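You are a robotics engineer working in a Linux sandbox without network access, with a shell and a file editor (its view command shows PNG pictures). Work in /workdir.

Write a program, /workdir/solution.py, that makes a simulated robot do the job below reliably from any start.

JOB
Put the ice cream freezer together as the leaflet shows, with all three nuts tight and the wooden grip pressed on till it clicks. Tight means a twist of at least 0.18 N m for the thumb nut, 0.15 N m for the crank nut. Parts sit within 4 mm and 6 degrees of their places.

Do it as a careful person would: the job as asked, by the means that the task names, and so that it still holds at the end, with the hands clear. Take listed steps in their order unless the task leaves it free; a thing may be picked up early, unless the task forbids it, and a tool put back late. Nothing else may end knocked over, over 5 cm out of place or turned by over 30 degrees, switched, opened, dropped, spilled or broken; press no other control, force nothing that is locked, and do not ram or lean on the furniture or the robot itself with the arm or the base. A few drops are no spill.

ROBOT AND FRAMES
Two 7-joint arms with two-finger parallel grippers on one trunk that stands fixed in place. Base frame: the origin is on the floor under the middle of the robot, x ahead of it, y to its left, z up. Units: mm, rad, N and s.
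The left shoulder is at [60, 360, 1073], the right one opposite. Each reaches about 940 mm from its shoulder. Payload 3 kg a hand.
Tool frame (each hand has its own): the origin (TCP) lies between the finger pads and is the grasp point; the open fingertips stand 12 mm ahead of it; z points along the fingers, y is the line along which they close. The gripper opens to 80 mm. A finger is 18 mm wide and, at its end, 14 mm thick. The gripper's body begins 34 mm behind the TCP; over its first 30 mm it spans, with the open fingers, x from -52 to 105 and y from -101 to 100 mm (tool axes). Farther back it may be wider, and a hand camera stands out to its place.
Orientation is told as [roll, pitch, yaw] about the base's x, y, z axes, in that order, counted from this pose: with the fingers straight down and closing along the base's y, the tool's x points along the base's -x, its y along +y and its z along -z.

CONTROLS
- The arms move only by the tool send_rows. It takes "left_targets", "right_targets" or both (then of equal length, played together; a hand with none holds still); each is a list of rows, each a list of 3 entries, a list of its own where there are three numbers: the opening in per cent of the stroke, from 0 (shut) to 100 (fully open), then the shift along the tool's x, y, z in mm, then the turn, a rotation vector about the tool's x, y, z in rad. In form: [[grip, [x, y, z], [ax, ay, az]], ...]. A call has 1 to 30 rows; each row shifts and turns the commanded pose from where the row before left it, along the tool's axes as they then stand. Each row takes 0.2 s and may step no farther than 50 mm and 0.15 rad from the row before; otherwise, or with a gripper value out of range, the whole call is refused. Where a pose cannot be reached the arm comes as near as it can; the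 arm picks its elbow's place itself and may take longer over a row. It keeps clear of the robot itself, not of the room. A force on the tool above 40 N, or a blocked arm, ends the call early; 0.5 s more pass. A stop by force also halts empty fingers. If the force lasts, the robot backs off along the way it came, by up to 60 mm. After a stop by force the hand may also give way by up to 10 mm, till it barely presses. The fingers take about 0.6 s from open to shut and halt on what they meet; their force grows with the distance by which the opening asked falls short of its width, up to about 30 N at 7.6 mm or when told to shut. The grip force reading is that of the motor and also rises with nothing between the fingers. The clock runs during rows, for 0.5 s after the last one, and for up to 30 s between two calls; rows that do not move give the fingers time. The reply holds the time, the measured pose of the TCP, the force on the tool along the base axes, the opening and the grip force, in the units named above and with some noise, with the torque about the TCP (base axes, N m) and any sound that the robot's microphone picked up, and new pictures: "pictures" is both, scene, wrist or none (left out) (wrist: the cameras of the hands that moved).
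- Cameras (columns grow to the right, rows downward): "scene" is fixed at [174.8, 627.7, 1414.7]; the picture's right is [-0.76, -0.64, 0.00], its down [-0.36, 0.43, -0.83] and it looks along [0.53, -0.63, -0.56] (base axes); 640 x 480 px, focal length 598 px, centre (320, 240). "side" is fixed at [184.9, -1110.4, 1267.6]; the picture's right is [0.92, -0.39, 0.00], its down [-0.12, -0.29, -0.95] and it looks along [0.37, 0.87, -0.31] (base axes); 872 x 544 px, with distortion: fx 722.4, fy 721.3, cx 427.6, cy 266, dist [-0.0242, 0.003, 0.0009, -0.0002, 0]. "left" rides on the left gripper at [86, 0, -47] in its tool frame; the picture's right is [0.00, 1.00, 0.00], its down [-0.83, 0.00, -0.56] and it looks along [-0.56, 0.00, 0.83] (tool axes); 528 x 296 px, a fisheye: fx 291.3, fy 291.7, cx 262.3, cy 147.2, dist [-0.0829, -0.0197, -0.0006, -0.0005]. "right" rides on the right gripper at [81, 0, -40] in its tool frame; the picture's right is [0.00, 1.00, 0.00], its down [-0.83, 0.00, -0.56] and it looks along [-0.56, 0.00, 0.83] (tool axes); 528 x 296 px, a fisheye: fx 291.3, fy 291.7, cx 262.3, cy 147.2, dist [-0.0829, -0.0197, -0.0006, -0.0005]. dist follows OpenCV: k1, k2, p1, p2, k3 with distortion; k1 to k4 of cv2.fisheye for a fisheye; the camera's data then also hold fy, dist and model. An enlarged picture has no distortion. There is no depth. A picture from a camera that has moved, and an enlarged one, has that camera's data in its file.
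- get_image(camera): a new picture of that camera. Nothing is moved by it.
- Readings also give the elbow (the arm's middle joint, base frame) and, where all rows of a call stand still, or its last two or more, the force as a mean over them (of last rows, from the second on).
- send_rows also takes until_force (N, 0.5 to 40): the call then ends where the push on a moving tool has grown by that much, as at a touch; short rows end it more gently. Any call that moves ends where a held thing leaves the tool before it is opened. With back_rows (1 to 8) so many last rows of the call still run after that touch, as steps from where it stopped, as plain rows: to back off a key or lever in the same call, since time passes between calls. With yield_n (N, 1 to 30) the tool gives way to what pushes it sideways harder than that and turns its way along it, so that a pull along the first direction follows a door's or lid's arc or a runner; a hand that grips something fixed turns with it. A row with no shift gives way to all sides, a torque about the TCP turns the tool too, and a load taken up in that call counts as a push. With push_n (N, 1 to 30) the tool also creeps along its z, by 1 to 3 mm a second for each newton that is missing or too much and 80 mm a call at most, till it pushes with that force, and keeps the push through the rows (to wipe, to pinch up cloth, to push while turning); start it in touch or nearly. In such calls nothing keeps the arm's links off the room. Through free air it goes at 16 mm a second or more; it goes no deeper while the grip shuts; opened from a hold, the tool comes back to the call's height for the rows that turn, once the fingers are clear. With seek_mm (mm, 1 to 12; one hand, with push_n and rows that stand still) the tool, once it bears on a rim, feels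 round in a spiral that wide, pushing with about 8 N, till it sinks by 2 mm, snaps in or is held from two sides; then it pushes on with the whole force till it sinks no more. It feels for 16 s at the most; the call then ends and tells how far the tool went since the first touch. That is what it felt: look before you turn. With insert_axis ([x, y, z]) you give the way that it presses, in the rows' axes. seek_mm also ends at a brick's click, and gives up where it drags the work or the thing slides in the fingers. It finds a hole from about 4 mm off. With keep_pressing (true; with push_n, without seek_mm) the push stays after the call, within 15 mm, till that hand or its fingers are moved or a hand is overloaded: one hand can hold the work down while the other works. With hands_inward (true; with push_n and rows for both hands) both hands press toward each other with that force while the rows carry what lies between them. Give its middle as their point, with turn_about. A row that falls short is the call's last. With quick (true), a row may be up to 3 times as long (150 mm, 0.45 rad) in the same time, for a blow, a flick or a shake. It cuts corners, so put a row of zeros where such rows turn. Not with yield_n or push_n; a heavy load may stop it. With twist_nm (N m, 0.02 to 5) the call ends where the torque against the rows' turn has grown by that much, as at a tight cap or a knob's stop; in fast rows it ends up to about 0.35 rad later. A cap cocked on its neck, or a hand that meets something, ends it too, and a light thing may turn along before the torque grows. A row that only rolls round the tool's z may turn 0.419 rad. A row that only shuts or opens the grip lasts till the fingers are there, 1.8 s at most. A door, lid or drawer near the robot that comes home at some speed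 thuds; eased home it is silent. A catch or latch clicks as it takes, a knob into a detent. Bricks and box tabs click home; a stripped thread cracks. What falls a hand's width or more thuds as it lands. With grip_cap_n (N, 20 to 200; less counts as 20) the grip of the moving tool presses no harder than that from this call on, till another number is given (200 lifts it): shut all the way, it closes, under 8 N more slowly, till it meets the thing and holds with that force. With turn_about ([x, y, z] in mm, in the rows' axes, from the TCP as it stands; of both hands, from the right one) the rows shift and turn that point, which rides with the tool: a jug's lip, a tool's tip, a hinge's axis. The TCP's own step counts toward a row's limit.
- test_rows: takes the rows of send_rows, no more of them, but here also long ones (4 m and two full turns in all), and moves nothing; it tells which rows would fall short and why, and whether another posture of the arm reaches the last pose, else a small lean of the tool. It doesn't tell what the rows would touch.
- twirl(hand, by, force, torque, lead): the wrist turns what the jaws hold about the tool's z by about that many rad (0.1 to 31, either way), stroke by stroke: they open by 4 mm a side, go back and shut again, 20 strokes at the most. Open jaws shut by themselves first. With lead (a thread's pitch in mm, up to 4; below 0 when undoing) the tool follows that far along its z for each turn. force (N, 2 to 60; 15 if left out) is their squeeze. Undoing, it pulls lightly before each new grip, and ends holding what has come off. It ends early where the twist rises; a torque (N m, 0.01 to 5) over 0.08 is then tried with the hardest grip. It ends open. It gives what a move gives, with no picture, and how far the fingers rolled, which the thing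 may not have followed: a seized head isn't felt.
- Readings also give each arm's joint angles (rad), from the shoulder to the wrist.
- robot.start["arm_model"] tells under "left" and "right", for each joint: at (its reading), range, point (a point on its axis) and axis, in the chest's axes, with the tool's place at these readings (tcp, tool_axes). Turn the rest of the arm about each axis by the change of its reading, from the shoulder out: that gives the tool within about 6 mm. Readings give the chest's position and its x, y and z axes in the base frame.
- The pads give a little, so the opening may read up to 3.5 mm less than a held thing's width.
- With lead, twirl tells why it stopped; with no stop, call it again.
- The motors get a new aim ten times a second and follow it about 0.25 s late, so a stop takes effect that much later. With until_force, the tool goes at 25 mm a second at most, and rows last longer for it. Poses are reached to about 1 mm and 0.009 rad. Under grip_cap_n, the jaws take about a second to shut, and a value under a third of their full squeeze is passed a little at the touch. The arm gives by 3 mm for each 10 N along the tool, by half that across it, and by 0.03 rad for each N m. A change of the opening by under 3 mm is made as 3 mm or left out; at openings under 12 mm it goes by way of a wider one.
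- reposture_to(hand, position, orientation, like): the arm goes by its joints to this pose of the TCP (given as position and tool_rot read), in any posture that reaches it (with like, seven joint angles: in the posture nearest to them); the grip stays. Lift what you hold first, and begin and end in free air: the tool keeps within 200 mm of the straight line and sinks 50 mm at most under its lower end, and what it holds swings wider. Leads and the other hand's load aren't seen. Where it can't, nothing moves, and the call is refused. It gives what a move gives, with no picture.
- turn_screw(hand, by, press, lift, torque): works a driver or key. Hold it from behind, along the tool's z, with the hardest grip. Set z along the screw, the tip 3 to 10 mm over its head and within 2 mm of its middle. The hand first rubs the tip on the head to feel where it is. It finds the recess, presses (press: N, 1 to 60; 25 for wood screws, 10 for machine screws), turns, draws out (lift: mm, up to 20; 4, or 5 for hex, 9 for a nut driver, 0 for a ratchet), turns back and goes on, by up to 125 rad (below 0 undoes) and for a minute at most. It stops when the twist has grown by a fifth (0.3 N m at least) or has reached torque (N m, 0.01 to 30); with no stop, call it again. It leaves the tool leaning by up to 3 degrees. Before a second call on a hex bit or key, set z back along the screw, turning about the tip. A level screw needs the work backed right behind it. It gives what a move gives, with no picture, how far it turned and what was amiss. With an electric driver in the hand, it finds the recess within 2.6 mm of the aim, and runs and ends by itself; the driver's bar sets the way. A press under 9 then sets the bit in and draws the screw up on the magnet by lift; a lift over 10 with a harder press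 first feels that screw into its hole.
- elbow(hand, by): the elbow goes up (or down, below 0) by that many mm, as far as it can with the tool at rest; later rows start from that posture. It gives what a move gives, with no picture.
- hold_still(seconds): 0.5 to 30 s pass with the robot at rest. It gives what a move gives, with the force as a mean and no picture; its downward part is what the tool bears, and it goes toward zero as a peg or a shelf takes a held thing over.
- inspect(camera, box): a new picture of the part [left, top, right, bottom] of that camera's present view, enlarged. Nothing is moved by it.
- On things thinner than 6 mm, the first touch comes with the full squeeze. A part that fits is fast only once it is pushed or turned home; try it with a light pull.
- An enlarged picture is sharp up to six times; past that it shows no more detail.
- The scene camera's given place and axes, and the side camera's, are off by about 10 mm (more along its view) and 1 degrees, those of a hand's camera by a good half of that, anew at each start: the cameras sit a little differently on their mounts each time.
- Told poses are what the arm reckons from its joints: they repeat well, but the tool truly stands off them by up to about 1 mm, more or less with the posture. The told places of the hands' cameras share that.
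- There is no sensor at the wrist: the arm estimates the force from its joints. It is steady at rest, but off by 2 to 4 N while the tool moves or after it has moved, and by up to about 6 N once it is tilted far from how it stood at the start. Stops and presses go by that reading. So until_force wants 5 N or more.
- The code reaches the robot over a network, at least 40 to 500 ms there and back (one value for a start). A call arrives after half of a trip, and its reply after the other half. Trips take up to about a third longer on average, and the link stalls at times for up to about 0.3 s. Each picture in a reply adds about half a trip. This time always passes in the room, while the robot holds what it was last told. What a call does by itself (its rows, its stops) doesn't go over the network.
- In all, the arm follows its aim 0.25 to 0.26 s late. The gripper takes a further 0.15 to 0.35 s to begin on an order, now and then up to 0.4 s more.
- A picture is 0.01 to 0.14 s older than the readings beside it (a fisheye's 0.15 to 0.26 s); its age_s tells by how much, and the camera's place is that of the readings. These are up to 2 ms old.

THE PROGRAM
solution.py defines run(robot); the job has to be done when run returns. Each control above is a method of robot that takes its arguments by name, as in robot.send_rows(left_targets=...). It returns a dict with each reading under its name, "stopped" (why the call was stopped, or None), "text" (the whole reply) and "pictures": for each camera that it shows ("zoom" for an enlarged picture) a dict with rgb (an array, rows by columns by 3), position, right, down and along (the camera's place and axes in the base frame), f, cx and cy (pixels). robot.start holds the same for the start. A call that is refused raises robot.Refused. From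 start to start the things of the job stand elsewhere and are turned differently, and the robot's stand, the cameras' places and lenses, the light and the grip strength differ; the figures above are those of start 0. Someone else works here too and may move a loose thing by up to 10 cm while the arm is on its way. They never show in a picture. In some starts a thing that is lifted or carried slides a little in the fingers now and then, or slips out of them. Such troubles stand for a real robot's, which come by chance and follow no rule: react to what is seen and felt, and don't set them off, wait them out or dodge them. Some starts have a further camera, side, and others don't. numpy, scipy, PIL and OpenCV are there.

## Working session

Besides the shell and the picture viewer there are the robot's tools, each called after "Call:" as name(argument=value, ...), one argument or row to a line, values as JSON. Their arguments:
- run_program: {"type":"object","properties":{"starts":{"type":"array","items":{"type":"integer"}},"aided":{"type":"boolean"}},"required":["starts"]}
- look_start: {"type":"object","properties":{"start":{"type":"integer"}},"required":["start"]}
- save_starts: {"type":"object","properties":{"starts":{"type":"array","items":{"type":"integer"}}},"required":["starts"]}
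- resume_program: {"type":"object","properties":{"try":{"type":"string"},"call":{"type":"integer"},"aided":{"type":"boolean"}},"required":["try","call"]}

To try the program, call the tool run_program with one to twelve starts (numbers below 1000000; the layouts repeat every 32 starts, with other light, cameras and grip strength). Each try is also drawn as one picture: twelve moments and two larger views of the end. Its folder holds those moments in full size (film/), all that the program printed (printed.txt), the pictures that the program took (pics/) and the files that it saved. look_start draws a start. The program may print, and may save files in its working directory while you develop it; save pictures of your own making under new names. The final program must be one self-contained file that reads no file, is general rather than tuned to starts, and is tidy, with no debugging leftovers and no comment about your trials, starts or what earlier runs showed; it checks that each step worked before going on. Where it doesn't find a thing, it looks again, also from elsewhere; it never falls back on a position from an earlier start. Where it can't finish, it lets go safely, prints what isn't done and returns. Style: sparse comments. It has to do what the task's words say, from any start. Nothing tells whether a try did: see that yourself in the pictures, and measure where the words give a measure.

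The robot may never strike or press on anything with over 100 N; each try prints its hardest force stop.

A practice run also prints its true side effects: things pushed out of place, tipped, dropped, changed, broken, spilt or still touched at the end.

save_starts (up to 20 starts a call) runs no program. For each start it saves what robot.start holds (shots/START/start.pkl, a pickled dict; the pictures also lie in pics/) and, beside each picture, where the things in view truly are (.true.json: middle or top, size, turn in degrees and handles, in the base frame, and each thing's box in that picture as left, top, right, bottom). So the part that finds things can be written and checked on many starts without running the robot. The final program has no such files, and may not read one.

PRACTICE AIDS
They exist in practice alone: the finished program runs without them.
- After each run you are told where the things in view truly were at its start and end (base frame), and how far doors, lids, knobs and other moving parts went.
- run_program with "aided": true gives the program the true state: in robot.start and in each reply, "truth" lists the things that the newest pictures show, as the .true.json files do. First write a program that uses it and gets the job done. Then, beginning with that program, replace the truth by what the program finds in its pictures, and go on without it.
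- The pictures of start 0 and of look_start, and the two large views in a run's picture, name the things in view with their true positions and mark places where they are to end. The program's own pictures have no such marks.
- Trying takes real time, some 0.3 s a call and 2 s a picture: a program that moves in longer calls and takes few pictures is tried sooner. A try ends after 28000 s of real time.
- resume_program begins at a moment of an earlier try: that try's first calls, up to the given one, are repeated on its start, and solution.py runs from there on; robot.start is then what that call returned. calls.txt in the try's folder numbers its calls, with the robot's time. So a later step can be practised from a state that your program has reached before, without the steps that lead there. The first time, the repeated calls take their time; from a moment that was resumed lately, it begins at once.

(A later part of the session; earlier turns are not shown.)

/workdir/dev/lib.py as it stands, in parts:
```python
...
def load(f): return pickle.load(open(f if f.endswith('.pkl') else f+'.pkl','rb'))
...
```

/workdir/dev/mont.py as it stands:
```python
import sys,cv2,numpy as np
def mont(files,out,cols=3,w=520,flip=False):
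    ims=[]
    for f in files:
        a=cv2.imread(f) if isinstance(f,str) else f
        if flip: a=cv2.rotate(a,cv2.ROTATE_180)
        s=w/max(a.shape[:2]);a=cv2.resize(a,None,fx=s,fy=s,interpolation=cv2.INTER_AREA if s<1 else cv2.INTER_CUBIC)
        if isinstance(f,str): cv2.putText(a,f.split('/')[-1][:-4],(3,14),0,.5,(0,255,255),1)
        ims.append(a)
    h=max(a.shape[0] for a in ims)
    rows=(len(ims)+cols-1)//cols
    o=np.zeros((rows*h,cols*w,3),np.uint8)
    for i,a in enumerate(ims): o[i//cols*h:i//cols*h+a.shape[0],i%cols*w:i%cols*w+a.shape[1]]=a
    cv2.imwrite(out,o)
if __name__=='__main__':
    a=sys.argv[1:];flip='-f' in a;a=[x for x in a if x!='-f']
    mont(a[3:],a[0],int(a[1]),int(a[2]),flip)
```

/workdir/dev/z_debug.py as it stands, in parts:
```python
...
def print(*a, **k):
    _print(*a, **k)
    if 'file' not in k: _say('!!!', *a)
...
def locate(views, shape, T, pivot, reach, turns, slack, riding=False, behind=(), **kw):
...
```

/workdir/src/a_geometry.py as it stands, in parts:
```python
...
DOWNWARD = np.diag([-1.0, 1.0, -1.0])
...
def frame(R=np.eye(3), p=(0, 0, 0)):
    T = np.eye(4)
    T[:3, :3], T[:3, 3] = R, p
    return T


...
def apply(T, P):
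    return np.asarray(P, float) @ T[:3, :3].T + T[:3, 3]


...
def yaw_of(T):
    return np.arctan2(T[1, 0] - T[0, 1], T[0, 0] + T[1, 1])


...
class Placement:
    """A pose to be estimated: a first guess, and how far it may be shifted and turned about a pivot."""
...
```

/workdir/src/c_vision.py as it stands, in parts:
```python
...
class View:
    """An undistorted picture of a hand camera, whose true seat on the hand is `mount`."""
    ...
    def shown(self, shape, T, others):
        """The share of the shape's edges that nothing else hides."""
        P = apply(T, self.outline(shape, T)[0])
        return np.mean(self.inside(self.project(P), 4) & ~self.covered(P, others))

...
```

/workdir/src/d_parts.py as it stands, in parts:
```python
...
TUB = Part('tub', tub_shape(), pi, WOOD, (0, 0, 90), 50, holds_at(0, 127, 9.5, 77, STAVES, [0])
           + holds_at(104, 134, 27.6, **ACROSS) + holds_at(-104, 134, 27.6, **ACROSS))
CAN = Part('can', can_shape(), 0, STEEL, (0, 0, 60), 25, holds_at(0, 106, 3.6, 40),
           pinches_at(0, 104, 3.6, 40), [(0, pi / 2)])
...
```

View /workdir/runs/030_start43/film.png

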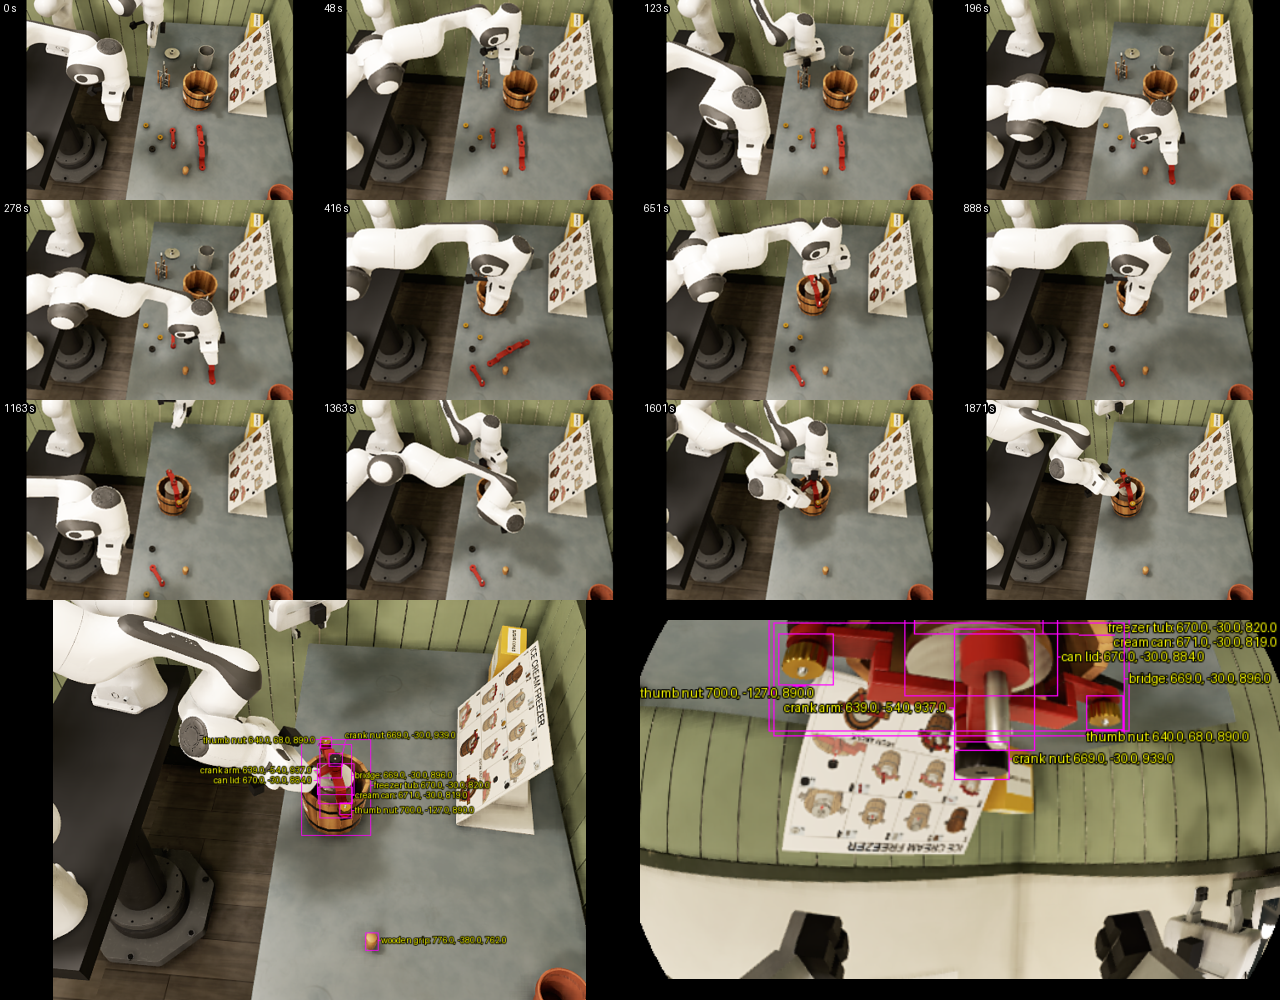

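```bash
cd /workdir; sed -n '22,56p;150,175p;205,226p' runs/030_start43/log.txt | cut -c1-230
```

```text
137 c55 take right bridge [841.7 -251.0 740.0 y94.0 l0.0] tool [840.9 -251.2 790.9 y19.0 l7.5]
150 c59   fit3 bridge agree 0.94 shift [0.36 1.8  0.47] turn [-0.05 -0.   -0.19]
153 c62   fit4 bridge agree 0.28 shift [-0.01 -0.    0.03] turn [-0.03 -0.   -0.01]
153 c62 !!! While drawing the tub within reach: the bridge is not where it was expected.
167 c70 search bridge LOST 1.0
182 c74 search bridge [880.9 -309.6 740.0 y-83.9 l0.0] 1.0
201 c78    TEXT ['right hand out of reach, approached as far as the arm can: row 17 (row 17: the arm is stretched; short by 1.0 mm and 0.052 rad)']
202 c79    TEXT ['right hand out of reach, approached as far as the arm can: row 3 (row 3: the arm is stretched; short by 16.0 mm and 0.087 rad)']
203 c80    TEXT ['right hand out of reach, approached as far as the arm can: row 2 (row 2: the arm is stretched; short by 8.0 mm and 0.052 rad)']
204 c81    TEXT ['right hand out of reach, approached as far as the arm can: row 2 (row 2: the arm is stretched; short by 18.0 mm and 0.105 rad)']
204 c81 !!! While drawing the tub within reach: the right hand falls short of its aim.
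208 c85    TEXT ['right hand out of reach, approached as far as the arm can: row 2 (row 2: the arm is stretched; short by 24.0 mm and 0.0 rad)']
209 c86    TEXT ['right hand out of reach, approached as far as the arm can: row 1 (row 1: the arm is stretched; short by 8.0 mm and 0.0 rad)']
210 c87    TEXT ['right hand out of reach, approached as far as the arm can: row 2 (row 2: the arm is stretched; short by 32.0 mm and 0.0 rad)']
212 c88    TEXT ['right hand out of reach, approached as far as the arm can: row 1 (row 1: the arm is stretched; short by 18.0 mm and 0.0 rad)']
212 c88 !!! While drawing the tub within reach: the right hand falls short of its aim.
215 c92    TEXT ['right hand out of reach, approached as far as the arm can: row 1 (row 1: the arm is stretched; short by 11.0 mm and 0.0 rad)']
216 c93    TEXT ['right hand out of reach, approached as far as the arm can: row 1 (row 1: the arm is stretched; short by 9.0 mm and 0.0 rad)']
243 c105    TEXT ['right hand out of reach, approached as far as the arm can: row 17 (row 17: the arm is stretched; short by 2.0 mm and 0.052 rad)']
244 c106    TEXT ['right hand out of reach, approached as far as the arm can: row 3 (row 3: the arm is stretched; short by 16.0 mm and 0.087 rad)']
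246 c107    TEXT ['right hand out of reach, approached as far as the arm can: row 2 (row 2: the arm is stretched; short by 17.0 mm and 0.087 rad)']
247 c108    TEXT ['right hand out of reach, approached as far as the arm can: row 2 (row 2: the arm is stretched; short by 13.0 mm and 0.07 rad)']
247 c108 !!! While drawing the tub within reach: the right hand falls short of its aim.
250 c112    TEXT ['right hand out of reach, approached as far as the arm can: row 2 (row 2: the arm is stretched; short by 23.0 mm and 0.0 rad)']
251 c113    TEXT ['right hand out of reach, approached as far as the arm can: row 2 (row 2: the arm is stretched; short by 34.0 mm and 0.0 rad)']
252 c114    TEXT ['right hand out of reach, approached as far as the arm can: row 1 (row 1: the arm is stretched; short by 18.0 mm and 0.0 rad)']
252 c115    TEXT ['right hand out of reach, approached as far as the arm can: row 1 (row 1: the arm is stretched; short by 17.0 mm and 0.0 rad)']
252 c115 !!! While drawing the tub within reach: the right hand falls short of its aim.
256 c119    TEXT ['right hand out of reach, approached as far as the arm can: row 1 (row 1: the arm is stretched; short by 10.0 mm and 0.0 rad)']
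256 c120    TEXT ['right hand out of reach, approached as far as the arm can: row 1 (row 1: the arm is stretched; short by 8.0 mm and 0.0 rad)']
286 c133    TEXT ['right hand out of reach, approached as far as the arm can: row 1 (row 1: the arm is stretched; short by 2.0 mm and 0.052 rad)']
287 c134    TEXT ['right hand out of reach, approached as far as the arm can: row 2 (row 2: the arm is stretched; short by 3.0 mm and 0.087 rad)']
288 c136   fit5 bridge agree 0.91 shift [0.65 1.72 0.56] turn [  0.01   0.01 -83.9 ]
288 c136   fit6 bridge agree 0.92 shift [-0.01 -0.01  0.57] turn [0.01 0.   0.  ]
288 c136   fit7 bridge agree 0.40 shift [18.12  2.45  4.26] turn [ 0.   -0.    6.06]
732 c417   fit42 thumb nut agree 0.94 shift [-0.01  0.01  0.16] turn [-0.   -0.01 -0.  ]
737 c419   feel free [730.2 -114.9 903.2 y170.7 l0.2] off [0.42 0.13 0.02] F [-1.2  0.9  0.1] o 33.9
856 c445    TEXT ['fingers rolled: 0.035', 'strokes: 2', 'stopped: the twist at the wrist rose to the torque asked for']
856 c445   bears 0.19 True [729.3 -115.8 906.0 y127.3 l0.3]
878 c452 ===== mounting the thumb nut 21:08:08 162
888 c456 take left thumb nut [577.2 -165.1 740.0 y0.0 l0.0] tool [577.2 -165.1 755.0 y-90.0 l0.0]
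902 c461   fit43 thumb nut agree 0.97 shift [2.58 0.24 0.56] turn [ 0.    0.01 -0.  ]
904 c464   fit44 thumb nut agree 0.97 shift [ 0.05 -0.3  -0.59] turn [-0.03 -0.01  0.  ]
908 c467   feel free [579.8 -165.4 754.2 y-90.1 l0.4] off [-0.01 -0.24 -0.74] F [0.4 0.1 0.5] o 41.3
912 c472   held 25.2 [-1.  -0.4  1.1] [-0.1 -0.1 -0.1 y-0.2 l0.2]
921 c480   fit45 thumb nut (held) agree 0.98 shift [ 0.66  0.26 -0.34] turn [-0.17 -0.24 -0.  ]
921 c480   fit46 tub agree 0.93 shift [ 1.51  0.74 -0.16] turn [-0.06  0.04 -0.12]
921 c480   in hand [0.2 0.5 0.3 y-0.2 l0.2] goals [671.3 78.9 887.8 y16.4 l0.0]
928 c486   feel TOUCH [671.4 78.4 913.9 y-73.1 l0.1] off [ 0.18  0.09 15.37] F [0.1 0.5 1.2] o 25.2
934 c495   fit47 thumb nut (held) agree 0.98 shift [ 0.   -0.01  0.02] turn [-0.02  0.05 -0.  ]
934 c495   fit48 tub agree 0.96 shift [0.65 0.14 0.1 ] turn [-0.06  0.05 -0.13]
934 c495   in hand [0.2 0.5 0.3 y-0.2 l0.1] goals [672.0 79.0 887.9 y16.3 l0.0]
941 c501   feel TOUCH [671.6 78.6 913.7 y-73.3 l0.3] off [-0.28  0.14 15.05] F [-2.6  0.8 -0.9] o 25.2
947 c510   fit49 thumb nut (held) agree 0.99 shift [ 0.  0. -0.] turn [0.03 0.   0.  ]
947 c510   fit50 tub agree 0.95 shift [ 0.27 -0.04  0.03] turn [ 0.01  0.04 -0.27]
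947 c510   in hand [0.2 0.5 0.3 y-0.2 l0.1] goals [672.3 79.0 887.9 y16.0 l0.0]
952 c514   feel TOUCH [672.7 78.3 914.6 y-73.8 l0.2] off [ 0.54 -0.12 15.92] F [-0.8  0.2  0.8] o 25.2
954 c515 !!! While mounting the thumb nut: the thumb nut does not go on.
962 c518   feel TOUCH [579.7 -167.1 755.3 y-89.6 l0.2] off [ 0.14 -1.44  6.62] F [-0.8 -0.6  1.4] o 24.8
964 c520 set down [579.8 -165.2 739.9 y0.0 l0.0]
978 c528 search thumb nut [578.3 -166.1 740.0 y0.0 l0.0] 1.0
1133 c596 search thumb nut [618.7 -495.9 740.0 y-0.0 l0.0] 0.93
1150 c602   fit67 thumb nut agree 0.72 shift [1.18 2.05 1.48] turn [0.   0.   3.11]
1150 c602   fit68 thumb nut agree 0.56 shift [-0.06  0.05  1.67] turn [-0.    0.   -4.05]
1150 c602   fit69 thumb nut agree 0.54 shift [ 0.13 -0.04 -0.07] turn [ 0.   -0.   47.28]
1150 c602   fit70 thumb nut agree 0.50 shift [ 0.04  0.35 -0.06] turn [-0.    0.   -1.41]
1150 c602   fit71 thumb nut agree 0.39 shift [-1.43  4.91 -0.45] turn [ 0.   -0.    3.56]
1150 c602   fit72 thumb nut agree 0.34 shift [0.06 0.25 0.14] turn [-0.   -0.    1.33]
1150 c602 studied thumb nut LOST
1163 c606 search thumb nut LOST 0.95
1173 c610 search thumb nut LOST 0.95
1182 c614 search thumb nut [1103.5 437.1 752.9 y89.7 l90.0] 0.65
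1187 c615    TEXT ['left hand out of reach, approached as far as the arm can: row 9 (row 9: the arm is stretched; short by 20.0 mm and 0.017 rad)']
1188 c616    TEXT ['left hand out of reach, approached as far as the arm can: row 1 (row 1: the arm is stretched; short by 6.0 mm and 0.0 rad)']
1189 c617    TEXT ['left hand out of reach, approached as far as the arm can: row 1 (row 1: the arm is stretched; short by 6.0 mm and 0.0 rad)']
1190 c618    TEXT ['left hand out of reach, approached as far as the arm can: row 1 (row 1: the arm is stretched; short by 5.0 mm and 0.0 rad)']
1190 c618 !!! While mounting the thumb nut: the left hand falls short of its aim.
1208 c630 search thumb nut LOST 0.95
1219 c634 search thumb nut [618.6 -495.0 740.0 y0.0 l0.0] 0.93
1236 c640   fit73 thumb nut agree 0.70 shift [0.97 1.59 0.68] turn [-0.    0.    0.72]
1236 c640   fit74 thumb nut agree 0.60 shift [0.01 0.07 0.73] turn [0.   0.   3.69]
1236 c640   fit75 thumb nut agree 0.56 shift [ 0.55  0.03 -1.56] turn [-0.    0.   44.66]
1236 c640   fit76 thumb nut agree 0.58 shift [-0.05 -0.55 -0.86] turn [-0.    0.   -0.63]
```

```bash
cd /workdir; cut -c1-200 runs/030_start27/log.txt | sed -n '14,130p'
```

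```text
65 c30 ===== drawing the tub within reach 20:45:59 55
109 c35 take left dasher [647.4 114.6 740.0 y8.0 l0.0] tool [647.4 114.5 892.0 y-67.0 l0.0]
120 c38   fit1 dasher agree 0.90 shift [-0.86 -0.33 -1.38] turn [ 0.12 -0.03  0.17]
124 c41   fit2 dasher agree 0.84 shift [-0.3   0.35  1.18] turn [ 0.16 -0.03  0.1 ]
132 c46   feel free [646.4 113.6 892.2 y-67.0 l0.3] off [ 0.24 -0.51  0.42] F [-1.5 -1.5  1.7] o 27.3
136 c50   held 11.1 [ 0.3  2.3 -0.2] [0.5 -0.2 -0.4 y0.3 l0.2]
140 c52   feel TOUCH [625.2 210.4 892.4 y-97.3 l0.3] off [0.15 0.05 5.98] F [-1.8  2.5  1. ] o 11.1
143 c54 set down [625.0 210.0 740.0 y-22.0 l0.0]
153 c58 take right bridge [927.7 -238.6 740.1 y88.7 l0.0] tool [924.2 -239.4 789.8 y13.7 l37.5]
166 c61   fit3 bridge agree 0.92 shift [-1.57 -1.08  0.58] turn [-0.09 -0.03  0.16]
169 c64   fit4 bridge agree 0.89 shift [-0.13  0.07  0.24] turn [-0.07 -0.06 -0.06]
176 c69   feel free [921.9 -240.1 790.5 y13.7 l37.6] off [-0.57  0.27 -0.14] F [ 0.4  0.8 -0.7] o 44.9
179 c71   held 28.6 [-0.7  1.3  0.1] [0.0 0.4 -0.6 y0.0 l0.2]
180 c72    STOP stopped in row 3 (right hand): the held thing left the tool; the commanded pose is now the measured one
180 c72 !!! While drawing the tub within reach: the bridge slipped out of the fingers.
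195 c80 search bridge LOST 0.99
211 c84 search bridge [904.6 -239.0 755.0 y89.2 l90.0] 1.0
232 c88    TEXT ['right hand out of reach, approached as far as the arm can: row 18 (row 18: the arm is stretched; short by 1.0 mm and 0.105 rad)']
234 c89    TEXT ['right hand out of reach, approached as far as the arm can: row 3 (row 3: the arm is stretched; short by 18.0 mm and 0.105 rad)']
235 c90    TEXT ['right hand out of reach, approached as far as the arm can: row 2 (row 2: the arm is stretched; short by 7.0 mm and 0.035 rad)']
236 c91    TEXT ['right hand out of reach, approached as far as the arm can: row 2 (row 2: the arm is stretched; short by 15.0 mm and 0.087 rad)']
236 c91 !!! While drawing the tub within reach: the right hand falls short of its aim.
240 c95    TEXT ['right hand out of reach, approached as far as the arm can: row 2 (row 2: the arm is stretched; short by 24.0 mm and 0.0 rad)']
241 c96    TEXT ['right hand out of reach, approached as far as the arm can: row 1 (row 1: the arm is stretched; short by 9.0 mm and 0.0 rad)']
242 c97    TEXT ['right hand out of reach, approached as far as the arm can: row 2 (row 2: the arm is stretched; short by 32.0 mm and 0.0 rad)']
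244 c98    TEXT ['right hand out of reach, approached as far as the arm can: row 1 (row 1: the arm is stretched; short by 18.0 mm and 0.0 rad)']
244 c98 !!! While drawing the tub within reach: the right hand falls short of its aim.
247 c102    TEXT ['right hand out of reach, approached as far as the arm can: row 1 (row 1: the arm is stretched; short by 11.0 mm and 0.0 rad)']
248 c103    TEXT ['right hand out of reach, approached as far as the arm can: row 1 (row 1: the arm is stretched; short by 8.0 mm and 0.0 rad)']
266 c111 take right crank arm [806.9 -125.2 740.0 y-87.5 l0.0] tool [810.4 -205.1 773.0 y62.5 l0.0]
279 c114   fit5 crank arm agree 0.99 shift [-0.84 -0.79  1.37] turn [ 0.04 -0.02  0.05]
282 c117   fit6 crank arm agree 0.98 shift [ 0.06  0.05 -0.18] turn [ 0.07 -0.02 -0.  ]
289 c122   feel free [809.0 -205.7 774.0 y62.7 l0.4] off [-0.63  0.23 -0.1 ] F [-0.6  0.3 -0.9] o 23.5
291 c124   held 7.3 [-1.2  1.1  0.1] [-0.2 -0.5 0.3 y0.4 l0.1]
295 c126   feel TOUCH [755.8 -307.7 773.8 y32.4 l0.3] off [ 0.33 -0.36  7.  ] F [ 0.8 -0.7  1.6] o 7.3
298 c128 set down [792.5 -236.3 740.0 y-117.5 l0.0]
304 c131 take right thumb nut [646.6 -103.5 739.9 y0.0 l0.0] tool [646.6 -103.5 754.9 y60.0 l0.0]
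317 c134   fit7 thumb nut agree 0.94 shift [-0.12 -0.34  0.67] turn [ 0.01 -0.01 -0.  ]
320 c137   fit8 thumb nut agree 0.92 shift [-0.21 -0.18  0.5 ] turn [0.01 0.01 0.  ]
325 c141   feel free [646.3 -103.4 756.3 y60.2 l0.2] off [0.03 0.65 0.19] F [-1.1 -0.7 -0.6] o 40.9
330 c146   held 25.0 [-0.6  0.6  1.4] [-0.2 -0.3 0.1 y0.3 l0.2]
334 c148   feel TOUCH [625.4 -164.7 755.8 y59.7 l0.2] off [ 0.18 -0.07  6.91] F [0.5 0.  0.1] o 25.0
337 c150 set down [625.0 -165.0 740.0 y0.0 l0.0]
344 c153 take right thumb nut [700.1 -165.8 739.9 y0.0 l0.0] tool [700.1 -165.8 754.9 y135.0 l0.0]
358 c157   fit9 thumb nut agree 0.95 shift [ 0.12 -0.35  0.78] turn [0.02 0.01 0.  ]
362 c160   fit10 thumb nut agree 0.96 shift [ 0.04 -0.22  0.38] turn [0.01 0.01 0.  ]
368 c165   feel free [699.4 -166.9 756.3 y135.0 l0.1] off [-0.86 -0.53  0.22] F [0.9 0.1 0.4] o 40.9
373 c169   held 25.0 [0.4 0.8 0.7] [0.3 -0.3 -0.4 y0.0 l0.1]
376 c171   feel TOUCH [639.3 -254.9 767.3 y135.0 l0.1] off [-0.38 -0.22 17.88] F [-0.4 -0.3  0.5] o 24.1
379 c173 set down [640.0 -255.0 740.0 y0.0 l0.0]
391 c178 take left tub [796.5 37.3 740.0 y-88.4 l0.1] tool [721.4 20.0 867.0 y-77.2 l0.1]
400 c181   fit11 tub agree 0.88 shift [-1.24 -0.8   0.43] turn [ 0.   -0.01  0.17]
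404 c184   fit12 tub agree 0.81 shift [-0.12 -0.07 -0.02] turn [-0.05 -0.05 -0.01]
412 c189   feel free [720.3 18.8 867.6 y-77.1 l0.3] off [ 0.25 -0.13  0.3 ] F [ 1.2  0.3 -0.1] o 25.6
414 c191   held 10.3 [-0.9 -0.1 -0.6] [-0.4 -3.3 -2.1 y0.1 l1.4]
427 c197 search tub [680.8 19.0 739.8 y-71.1 l0.0] 1.0
427 c197 dragged True site [680.0 20.0 740.0 y-71.3 l0.0] tub [680.8 19.0 739.8 y-71.1 l0.0]
427 c197 ===== mounting the can 20:54:59 114
434 c200 take left can [831.0 245.6 739.8 y0.2 l0.0] tool [796.4 225.5 845.7 y-59.8 l0.0]
448 c203   fit13 can agree 0.99 shift [-1.09 -1.74  0.51] turn [ 0.02 -0.07  0.  ]
451 c206   fit14 can agree 0.96 shift [ 0.03  0.   -0.2 ] turn [ 0.02 -0.06  0.  ]
455 c208   feel free [795.8 223.4 845.6 y-60.3 l0.1] off [ 0.55 -0.35 -0.37] F [-0.1 -1.4 -2.4] o 19.1
460 c213   held 3.8 [ 0.5  0.8 -1. ] [0.1 -0.1 0.5 y-0.1 l0.1]
469 c221   fit15 can (held) agree 0.98 shift [ 1.09 -1.02  0.07] turn [ 0.05  0.01 -0.24]
469 c221   fit16 tub agree 0.86 shift [-2.08  0.14  1.24] turn [ 0.04 -0.03  0.1 ]
469 c221   in hand [-1.5 0.5 0.4 y0.1 l0.1] goals [678.4 19.3 760.9 y-11.0 l0.0]
477 c224   feel TOUCH [641.9 5.5 865.7 y-71.1 l0.3] off [ 0.03 -0.25  3.23] F [ 1.5  2.5 -1.9] o 3.6
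486 c232   fit17 can agree 0.71 shift [-0.93  0.3  -0.17] turn [ 0.07 -0.03  0.  ]
486 c232   confirmed [-0.87  0.43 -0.17] [677.6 19.7 760.7 y-71.0 l0.1]
486 c232 ===== mounting the dasher 20:56:30 124
494 c235 take left dasher [623.9 209.5 740.0 y-22.2 l0.1] tool [623.9 209.3 892.0 y-37.2 l0.1]
502 c238   fit18 dasher agree 0.89 shift [ 0.24 -0.27 -0.56] turn [0.17 0.07 0.33]
505 c241   fit19 dasher agree 0.86 shift [-0.33  0.18  0.53] turn [ 0.07  0.08 -0.08]
512 c245   feel free [623.9 209.1 891.5 y-36.9 l0.7] off [-0.16  0.26 -0.44] F [-1.9 -0.6  1.4] o 27.7
515 c247   held 10.9 [-1.4  1.4 -1.7] [-0.2 0.5 0.3 y0.3 l0.2]
524 c255   fit20 dasher (held) agree 0.86 shift [-0.75 -0.22  2.66] turn [-0.19  0.7   3.22]
524 c255   fit21 can agree 0.46 shift [-1.82 -1.82 -0.25] turn [-0.01 -0.01 -0.  ]
524 c255 !!! While mounting the dasher: the can is not where it was expected.
532 c258   feel TOUCH [623.1 209.5 894.3 y-34.1 l0.5] off [-0.43  0.02  6.05] F [-1.1  0.5  0. ] o 11.1
535 c260 set down [623.6 209.6 739.9 y-22.0 l0.3]
545 c267 search dasher [622.2 209.4 740.0 y-22.3 l0.0] 0.92
592 c276   fit22 dasher agree 0.82 shift [ 0.28 -0.34 -0.32] turn [  0.08  -0.   -22.15]
592 c276   fit23 dasher agree 0.83 shift [ 0.01 -0.   -0.63] turn [ 0.07 -0.    0.02]
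592 c276   fit24 dasher agree 0.25 shift [-14.11  19.95  -0.11] turn [  0.     0.   -57.37]
592 c276   fit25 dasher agree 0.26 shift [-2.23 -2.1   0.83] turn [-0.  -0.   0.4]
592 c276   fit26 dasher agree 0.34 shift [-1.59 -2.41 -1.  ] turn [ -0.     0.   151.95]
592 c276   fit27 dasher agree 0.35 shift [-0.09 -0.16 -0.65] turn [-0.    0.   -0.17]
592 c276 studied dasher [622.5 209.2 739.4 y-22.1 l0.2]
592 c276 take left dasher [622.5 209.2 739.4 y-22.1 l0.2] tool [622.5 208.8 891.4 y-37.1 l0.2]
622 c279   fit28 dasher agree 0.90 shift [-0.07  0.15 -0.02] turn [ 0.12  0.12 -0.06]
625 c282   fit29 dasher agree 0.85 shift [-0.46  0.15  0.9 ] turn [ 0.03  0.06 -0.04]
633 c287   feel free [621.4 209.4 891.8 y-36.9 l0.3] off [-0.85  0.51 -0.44] F [-1.3 -1.7  0.8] o 27.9
636 c290   held 11.1 [-0.9  2.4 -1.5] [-0.1 -0.7 0.3 y0.2 l0.3]
645 c298   fit30 dasher (held) agree 0.89 shift [-1.27 -0.27 -0.03] turn [-0.54  0.4   1.07]
645 c298   fit31 can agree 0.65 shift [-1.87 -1.03  0.32] turn [-0.08 -0.01 -0.  ]
645 c298   in hand [0.4 0.4 0.4 y-0.9 l0.4] goals [677.8 19.0 763.5 y-41.1 l0.0]
656 c304   feel free [677.4 20.4 974.7 y-55.3 l0.4] off [-0.    0.41 -0.41] F [ 1.7  1.8 -0.6] o 11.3
660 c305   feel TOUCH [678.5 19.5 914.4 y-55.3 l0.4] off [ 1.1  -0.49  3.29] F [-0.8 -1.1  2.4] o 11.3
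671 c313   fit32 dasher agree 0.75 shift [ 0.01 -0.34  0.2 ] turn [ 0.01 -0.05  0.52]
671 c313   confirmed [ 0.16 -0.32  0.2 ] [677.9 18.6 763.7 y-130.6 l0.1]
671 c313 ===== mounting the lid 21:02:03 218
680 c316 take left lid [844.0 381.2 740.2 y-0.0 l0.0] tool [844.0 381.2 772.2 y-45.0 l0.0]
692 c319   fit33 lid agree 0.88 shift [ 0.63 -3.08  0.16] turn [ 0.02 -0.03  0.  ]
695 c322   fit34 lid agree 0.79 shift [-0.21 -0.37 -0.39] turn [-0.02 -0.01 -0.  ]
702 c327   feel free [844.4 377.1 771.9 y-44.8 l0.1] off [ 0.05 -0.65 -0.03] F [ 0.2 -0.2 -1.8] o 44.9
706 c330   held 28.8 [-1.   0.8 -1.5] [-0.1 -0.1 -0.3 y-0.2 l0.2]
716 c340   fit35 lid (held) agree 0.96 shift [-0.66 -0.2   2.02] turn [-0.49  0.17  0.  ]
716 c340   fit36 can agree 0.43 shift [ 0.05 -0.56 -0.05] turn [ 0.09 -0.05  0.  ]
716 c340 !!! While mounting the lid: the can is not where it was expected.
724 c342    TEXT ['left hand out of reach, approached as far as the arm can: row 15 (row 15: the arm is stretched; short by 5.0 mm and 0.0 rad)']
730 c345   feel TOUCH [844.3 377.9 774.5 y-44.8 l0.2] off [ 0.27 -0.47  6.28] F [ 2.6 -1.1 -1.4] o 28.3
732 c347 set down [844.4 377.8 739.9 y-0.0 l0.1]
744 c354 search lid [843.5 380.5 740.0 y-0.0 l0.0] 0.91
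749 c357 take left lid [843.5 380.6 740.0 y-0.0 l0.0] tool [843.5 380.6 772.0 y-45.0 l0.0]
762 c360   fit37 lid agree 0.90 shift [ 0.57 -2.94  0.42] turn [ 0.02 -0.04  0.  ]
765 c363   fit38 lid agree 0.90 shift [-0.05 -0.25 -0.23] turn [-0.   -0.04 -0.  ]
771 c368   feel free [844.2 377.5 772.4 y-45.4 l0.4] off [0.22 0.1  0.2 ] F [-0.1  0.6 -1.9] o 44.9
```

```bash
cd /workdir; sed -n '175,205p' runs/030_start43/log.txt | cut -c1-200 | grep -v "^[0-9]* c[0-9]*   fit"; python3 dev/mont.py /tmp/m.png 2 800 runs/030_start43/fit046.jpg runs/030_start43/fit045.jpg runs/030_start43/fit068.jpg runs/030_start43/fit070.jpg runs/030_start27/fit036.jpg runs/030_start27/fit021.jpg
```

```text
978 c528 search thumb nut [578.3 -166.1 740.0 y0.0 l0.0] 1.0
1004 c538 studied thumb nut [592.1 -163.1 752.0 y-168.5 l90.0]
1021 c543 take right thumb nut [590.2 -163.8 751.9 y-168.5 l90.0] tool [575.7 -166.7 757.5 y11.5 l22.5]
1039 c554   feel free [571.8 -168.5 757.2 y9.1 l22.7] off [ 1.   -1.49  0.48] F [1.  0.7 0. ] o 40.9
1042 c557   held 25.2 [-0.9  0.6  0.3] [-0.0 -0.0 -0.3 y-0.0 l0.4]
1051 c560   feel TOUCH [611.3 -484.6 764.4 y-78.5 l52.8] off [ 0.48 -0.57 12.29] F [-0.1 -0.5  1.1] o 25.2
1053 c562 set down [610.5 -482.5 742.1 y101.5 l15.0]
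1062 c566 search thumb nut [611.6 -495.6 752.9 y110.5 l90.0] 0.96
1078 c572 studied thumb nut [607.7 -473.4 753.7 y-79.5 l90.0]
1090 c576 take right thumb nut [605.5 -474.2 753.7 y-78.9 l90.0] tool [608.4 -488.7 759.2 y101.1 l22.5]
1108 c586   feel free [610.9 -487.9 759.1 y101.8 l22.6] off [ 0.34  0.4  -0.31] F [ 1.6 -0.7  0.3] o 40.9
1110 c588   held 25.2 [ 0.  -0.7  2.1] [-0.3 0.0 0.4 y-0.3 l0.2]
1118 c590   feel TOUCH [621.2 -494.0 758.3 y161.3 l52.7] off [-0.1  -0.27  6.95] F [ 0.9 -0.9  1.3] o 25.2
1120 c592 set down [622.6 -494.2 742.1 y-18.9 l15.0]
1133 c596 search thumb nut [618.7 -495.9 740.0 y-0.0 l0.0] 0.93
```

View /tmp/m.png

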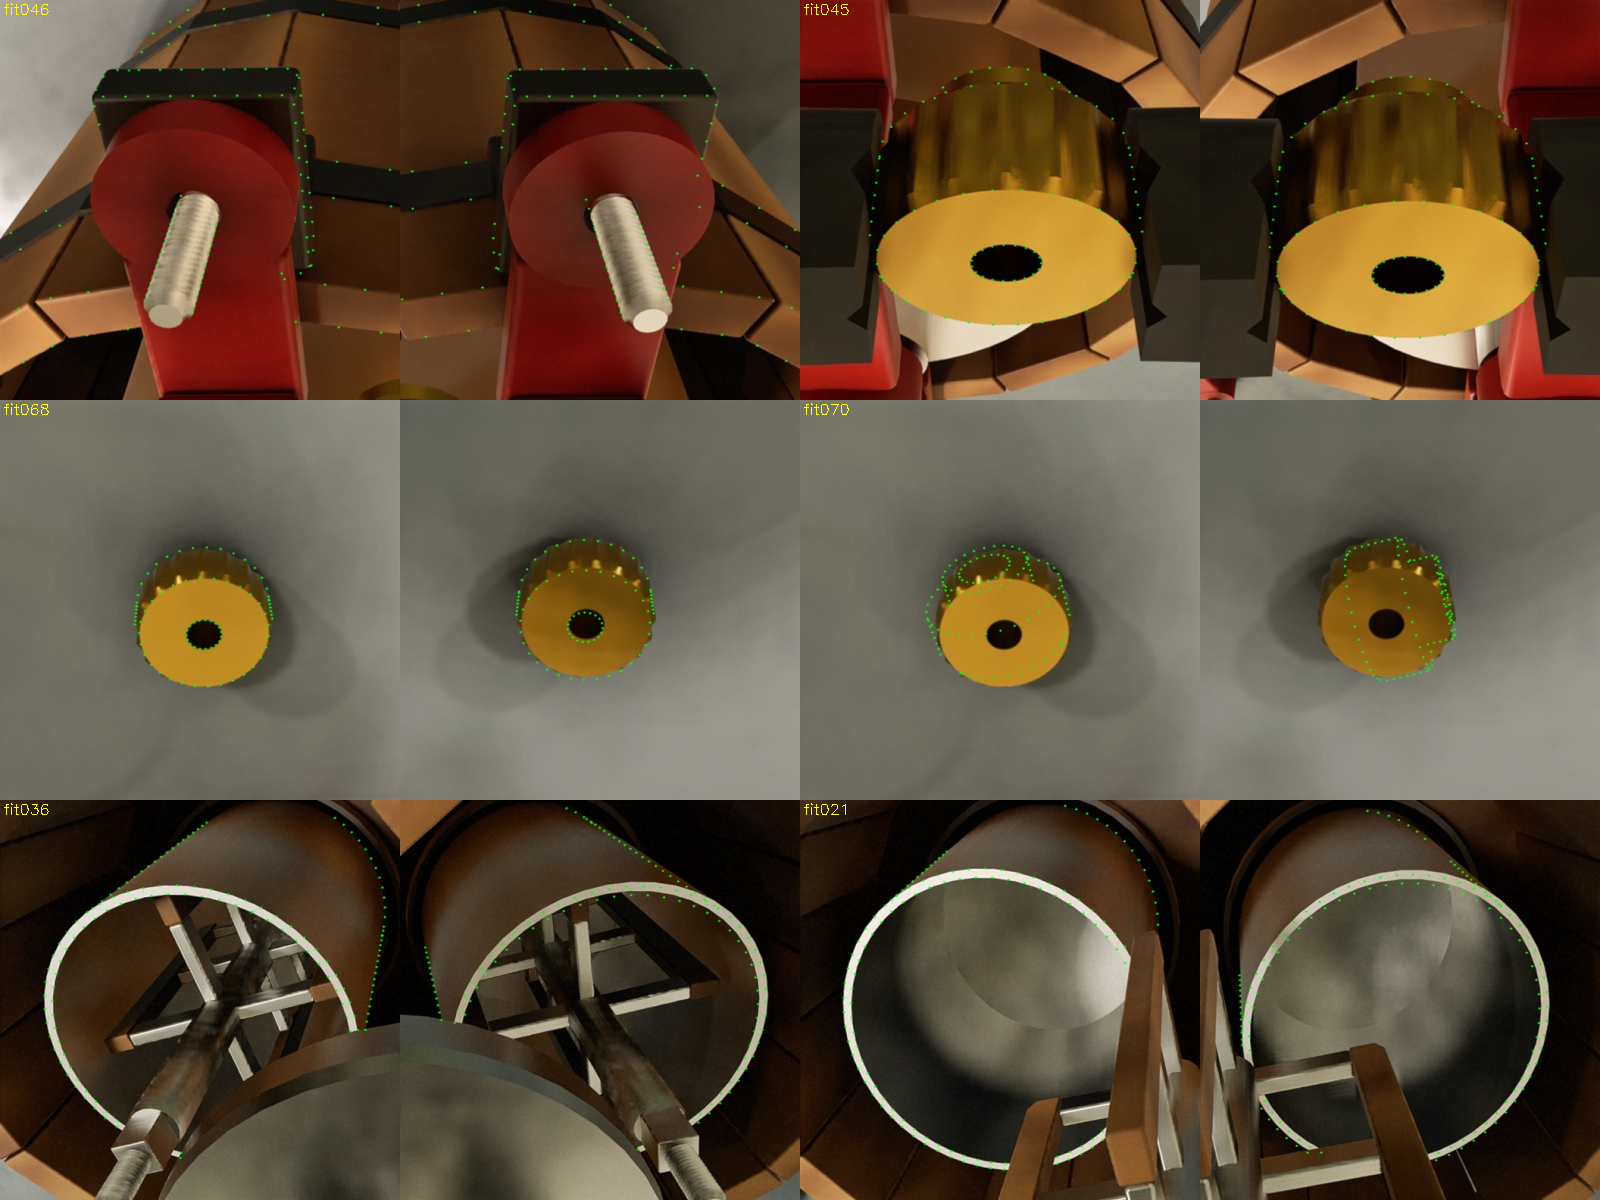

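```bash
cd /workdir; cat dev/lib.py; grep -h -A0 -E "^[0-9]+ c[0-9]+ (left|right) \[" runs/030_start*/log.txt; ls runs/030_start27/pics | grep png | sed -n '1,12p;50,80p' | tr '\n' ' '; cat runs/030_start27/pics/010_zoom.json
```

```text
import sys,pickle,glob,cv2,numpy as np,time
sys.path.insert(0,'/workdir/dev')
from mont import mont
for _f in sorted(glob.glob('/workdir/src/[a-y]_*.py')): exec(compile(open(_f).read(),_f,'exec'))
np.set_printoptions(precision=2,suppress=True,linewidth=180)
def load(f): return pickle.load(open(f if f.endswith('.pkl') else f+'.pkl','rb'))
def rot(rpy): return Rotation.from_euler('xyz',rpy).as_matrix()@DOWNWARD
def mount_of(start,n):
    return Placement(inv(frame(rot(start[n+'_tool_rot']),start[n+'_position']))@camera_frame(start['pictures'][n]),[12,6,10,.015,.015,.015])
def draw(view,items,scale=1.5):
    im=cv2.resize(view.rgb[...,::-1].copy(),None,fx=scale,fy=scale,interpolation=cv2.INTER_CUBIC)
    for k,(sh,T) in enumerate(items):
        P,_=view.outline(sh,T);P=apply(T,P);P=P[~view.covered(P)]
        for q in view.project(P):
            if abs(q).max()<3000: cv2.circle(im,tuple(np.round(((q+.5)*scale-.5)*16).astype(int)),16,[(0,255,0),(255,255,0),(255,0,255)][k%3],-1,cv2.LINE_AA,4)
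    return im
69 c29 left [-5.02  6.32 11.05  0.01  0.35 -0.42]
69 c29 right [ 8.18 -3.08 -4.09  0.53 -0.1   0.02]
--
57 c29 left [-1.59 -2.56  1.23 -0.9  -0.94 -0.46]
57 c29 right [ 3.7   3.05 -3.04  0.58 -0.57  0.26]
--
65 c30 left [-3.04 -3.07  0.28  0.53  0.13 -0.04]
65 c30 right [-6.86  6.39 -3.73  0.25 -0.72  0.36]
--
71 c29 left [ 2.27 -2.76 -6.36  1.24  0.43  1.14]
71 c29 right [-3.42  1.63  6.92 -0.25 -0.09 -0.25]
--
65 c29 left [-1.1   8.13 -1.19  0.34 -0.9  -0.35]
65 c29 right [ 3.49  1.92  1.01  0.15 -0.19 -0.54]
--
65 c29 left [-5.24 -7.18  4.95 -0.57 -0.15 -1.06]
65 c29 right [10.07 11.23 -2.04 -0.12 -0.45  0.36]
--
64 c29 left [ -2.19   4.15 -10.48   1.14  -0.25   0.75]
64 c29 right [ 0.21 -0.4  -4.47 -0.76  0.63 -0.32]
--
58 c29 left [ 5.85 -3.91 -8.23 -0.58 -0.93 -0.45]
58 c29 right [-6.13 -2.13 13.33  0.22 -1.09  0.26]
--
60 c29 left [ 5.12 -0.01 -1.35 -1.01  0.2   0.31]
60 c29 right [ 6.26 -1.11 -1.98  0.32  0.19 -0.09]
--
63 c29 left [ 0.06  0.87 -2.25  0.32 -0.    0.17]
63 c29 right [-2.05  8.8  -7.5   0.02 -0.53  0.28]
--
59 c29 left [-7.12  0.33  7.51 -0.37 -0.23  0.62]
59 c29 right [ 0.46 -4.27  0.48  0.92  1.52 -0.34]
--
61 c30 left [ 4.08  0.57 -3.11  0.   -0.2   1.71]
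61 c30 right [-1.28 -0.94 -2.52  0.42 -0.76 -0.31]
000_left.png 000_right.png 000_scene.png 000_side.png 001_zoom.png 002_zoom.png 008_zoom.png 009_zoom.png 013_zoom.png 014_zoom.png 019_zoom.png 024_zoom.png 284_zoom.png 285_zoom.png 288_zoom.png 289_zoom.png 302_zoom.png 306_zoom.png 309_zoom.png 312_zoom.png 316_zoom.png 319_zoom.png 330_zoom.png 331_zoom.png 334_zoom.png 335_zoom.png 348_zoom.png 351_zoom.png 354_zoom.png 358_zoom.png 361_zoom.png 372_zoom.png 373_zoom.png 374_zoom.png 377_zoom.png 378_zoom.png 379_zoom.png 394_zoom.png 397_zoom.png 400_zoom.png 403_zoom.png 417_zoom.png 418_zoom.png cat: runs/030_start27/pics/010_zoom.json: No such file or directory
```

```bash
cd /workdir; cat runs/030_start27/pics/372_zoom.json; echo; sed -n '330,342p' runs/030_start27/calls.txt; ls runs/030_start27/state*; cat > dev/off1.py <<'E'
exec(open('/workdir/dev/lib.py').read())
import json,os
def pics(run):
    names=sorted([f for f in os.listdir(f'/workdir/runs/{run}/pics') if f.endswith('zoom.png')],key=lambda f:int(f.split('_')[0]))
    calls=[int(l.split()[0]) for l in open(f'/workdir/runs/{run}/calls.txt') if l.split()[-1]=='inspect']
    return dict(zip(calls,names))
def state(run,c): return load(f'/workdir/runs/{run}/state{c}')
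def view(run,c,mount):
    f=f'/workdir/runs/{run}/pics/'+pics(run)[c];j=json.load(open(f[:-3]+'json'))
    j['rgb']=cv2.imread(f)[...,::-1].copy()
    return View(j,mount)
def mounts(st):
    out=[]
    for g,o in st['mounts']:
        m=Placement(g,[12,6,10,.008,.008,.008]);m.offset=o.copy();out.append(m)
    return out
E
cat > /tmp/a.py <<'E'
exec(open('/workdir/dev/off1.py').read())
run='030_start27';st=state(run,313);m=mounts(st)[0];P=pics(run);print(len(P),[c for c in P if 248<c<345])
for c in [c for c in P if 213<c<345]:
    v=view(run,c,m);T=st['things'][3][0]
    if v.shown(CAN.shape,T,[])<0.5: continue
    beh=[(TUB.shape,st['things'][0][0])]
    R,a=locate([v],CAN.shape,T,apply(T,(0,0,118)),(4,4,0),np.zeros((1,3)),(6,6,.01,.002,.002,0),behind=beh)
    R2,a2=locate([v],CAN.shape,T,apply(T,(0,0,118)),(4,4,2),np.zeros((1,3)),(6,6,5,.002,.002,0),behind=beh)
    print(c,v.tool[:3,3],round(np.degrees(yaw_of(v.tool@frame(DOWNWARD)))),'can',R[:3,3],round(a,2),R2[:3,3],round(a2,2))
E
python3 /tmp/a.py
```

```text
{"position": [680.8, 126.6, 1041.5], "right": [0.8312, 0.5558, -0.003], "down": [0.4587, -0.683, 0.5684], "along": [0.3138, -0.4738, -0.8228], "f": 527.7, "cx": 253.6, "cy": 167.0, "age_s": 0.214}
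330 705.7 s send_rows
331 710.8 s send_rows
332 712.1 s hold_still
333 712.4 s inspect
334 712.8 s inspect
335 713.2 s inspect
336 715.2 s send_rows
337 716.5 s hold_still
338 716.8 s inspect
339 717.2 s inspect
340 717.7 s inspect
341 720.1 s send_rows
342 724.1 s send_rows
runs/030_start27/state0.pkl
runs/030_start27/state197.pkl
runs/030_start27/state232.pkl
runs/030_start27/state30.pkl
runs/030_start27/state313.pkl
120 [250, 251, 254, 255, 267, 270, 273, 276, 279, 282, 293, 294, 297, 298, 310, 313, 316, 319, 322, 333, 334, 335, 338, 339, 340]
216 [ 669.69   15.44 1020.88] -71 can [678.64  19.22 760.49] 0.3 [678.66  19.2  760.46] 0.31
217 [ 669.69   15.44 1020.88] -71 can [678.51  21.89 760.49] 0.42 [678.72  21.85 758.51] 0.38
220 [ 613.4    -2.94 1020.39] -71 can [678.22  19.01 760.49] 0.17 [678.1   18.97 761.51] 0.18
221 [ 613.4    -2.94 1020.49] -71 can [677.83  19.1  760.49] 0.28 [677.4   19.14 761.6 ] 0.29
229 [ 667.72   17.22 1022.7 ] -71 can [677.51  19.17 760.49] 0.99 [677.59  19.04 760.06] 0.99
232 [ 611.1    -3.08 1022.89] -71 can [677.61  19.79 760.49] 1.0 [677.57  19.81 760.61] 1.0
235 [ 678.98  229.59 1080.18] 0 can [679.54  20.11 760.49] 0.98 [679.77  19.19 759.24] 0.99
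250 [ 717.09   44.92 1067.49] -56 can [680.09  18.42 760.49] 0.61 [678.43  21.07 765.16] 0.75
251 [ 717.09   44.92 1067.49] -56 can [677.98  18.21 760.49] 0.79 [677.97  18.08 760.08] 0.79
254 [ 641.     -5.04 1068.06] -57 can [677.32  19.16 760.49] 0.91 [677.35  19.14 760.4 ] 0.9
255 [ 641.     -5.05 1068.16] -57 can [677.5   19.24 760.49] 0.89 [677.46  19.26 760.66] 0.88
267 [ 679.76  229.64 1080.34] 0 can [679.29  20.18 760.49] 0.99 [679.57  19.23 759.18] 0.98
270 [ 679.75  229.64 1080.24] 0 can [679.26  20.17 760.49] 0.98 [679.54  19.18 759.09] 0.99
293 [ 717.08   45.71 1066.79] -56 can [677.92  18.53 760.49] 0.85 [677.95  18.48 760.3 ] 0.85
294 [ 717.07   45.7  1066.79] -56 can [678.04  18.46 760.49] 0.78 [678.01  18.25 759.68] 0.78
297 [ 641.93   -4.88 1066.46] -56 can [677.48  19.05 760.49] 0.95 [677.5   19.04 760.39] 0.95
298 [ 641.93   -4.88 1066.46] -56 can [677.67  19.17 760.49] 0.9 [677.64  19.18 760.61] 0.9
316 [ 679.14  229.13 1080.52] 0 can [679.29  19.89 760.49] 0.91 [679.35  19.68 760.41] 0.86
335 [727.78  54.27 994.69] -56 can [677.93  18.36 760.49] 0.75 [677.89  18.24 760.1 ] 0.76
340 [625.31 -15.9  992.53] -56 can [677.19  19.23 760.49] 0.7 [677.24  19.22 760.37] 0.7
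```

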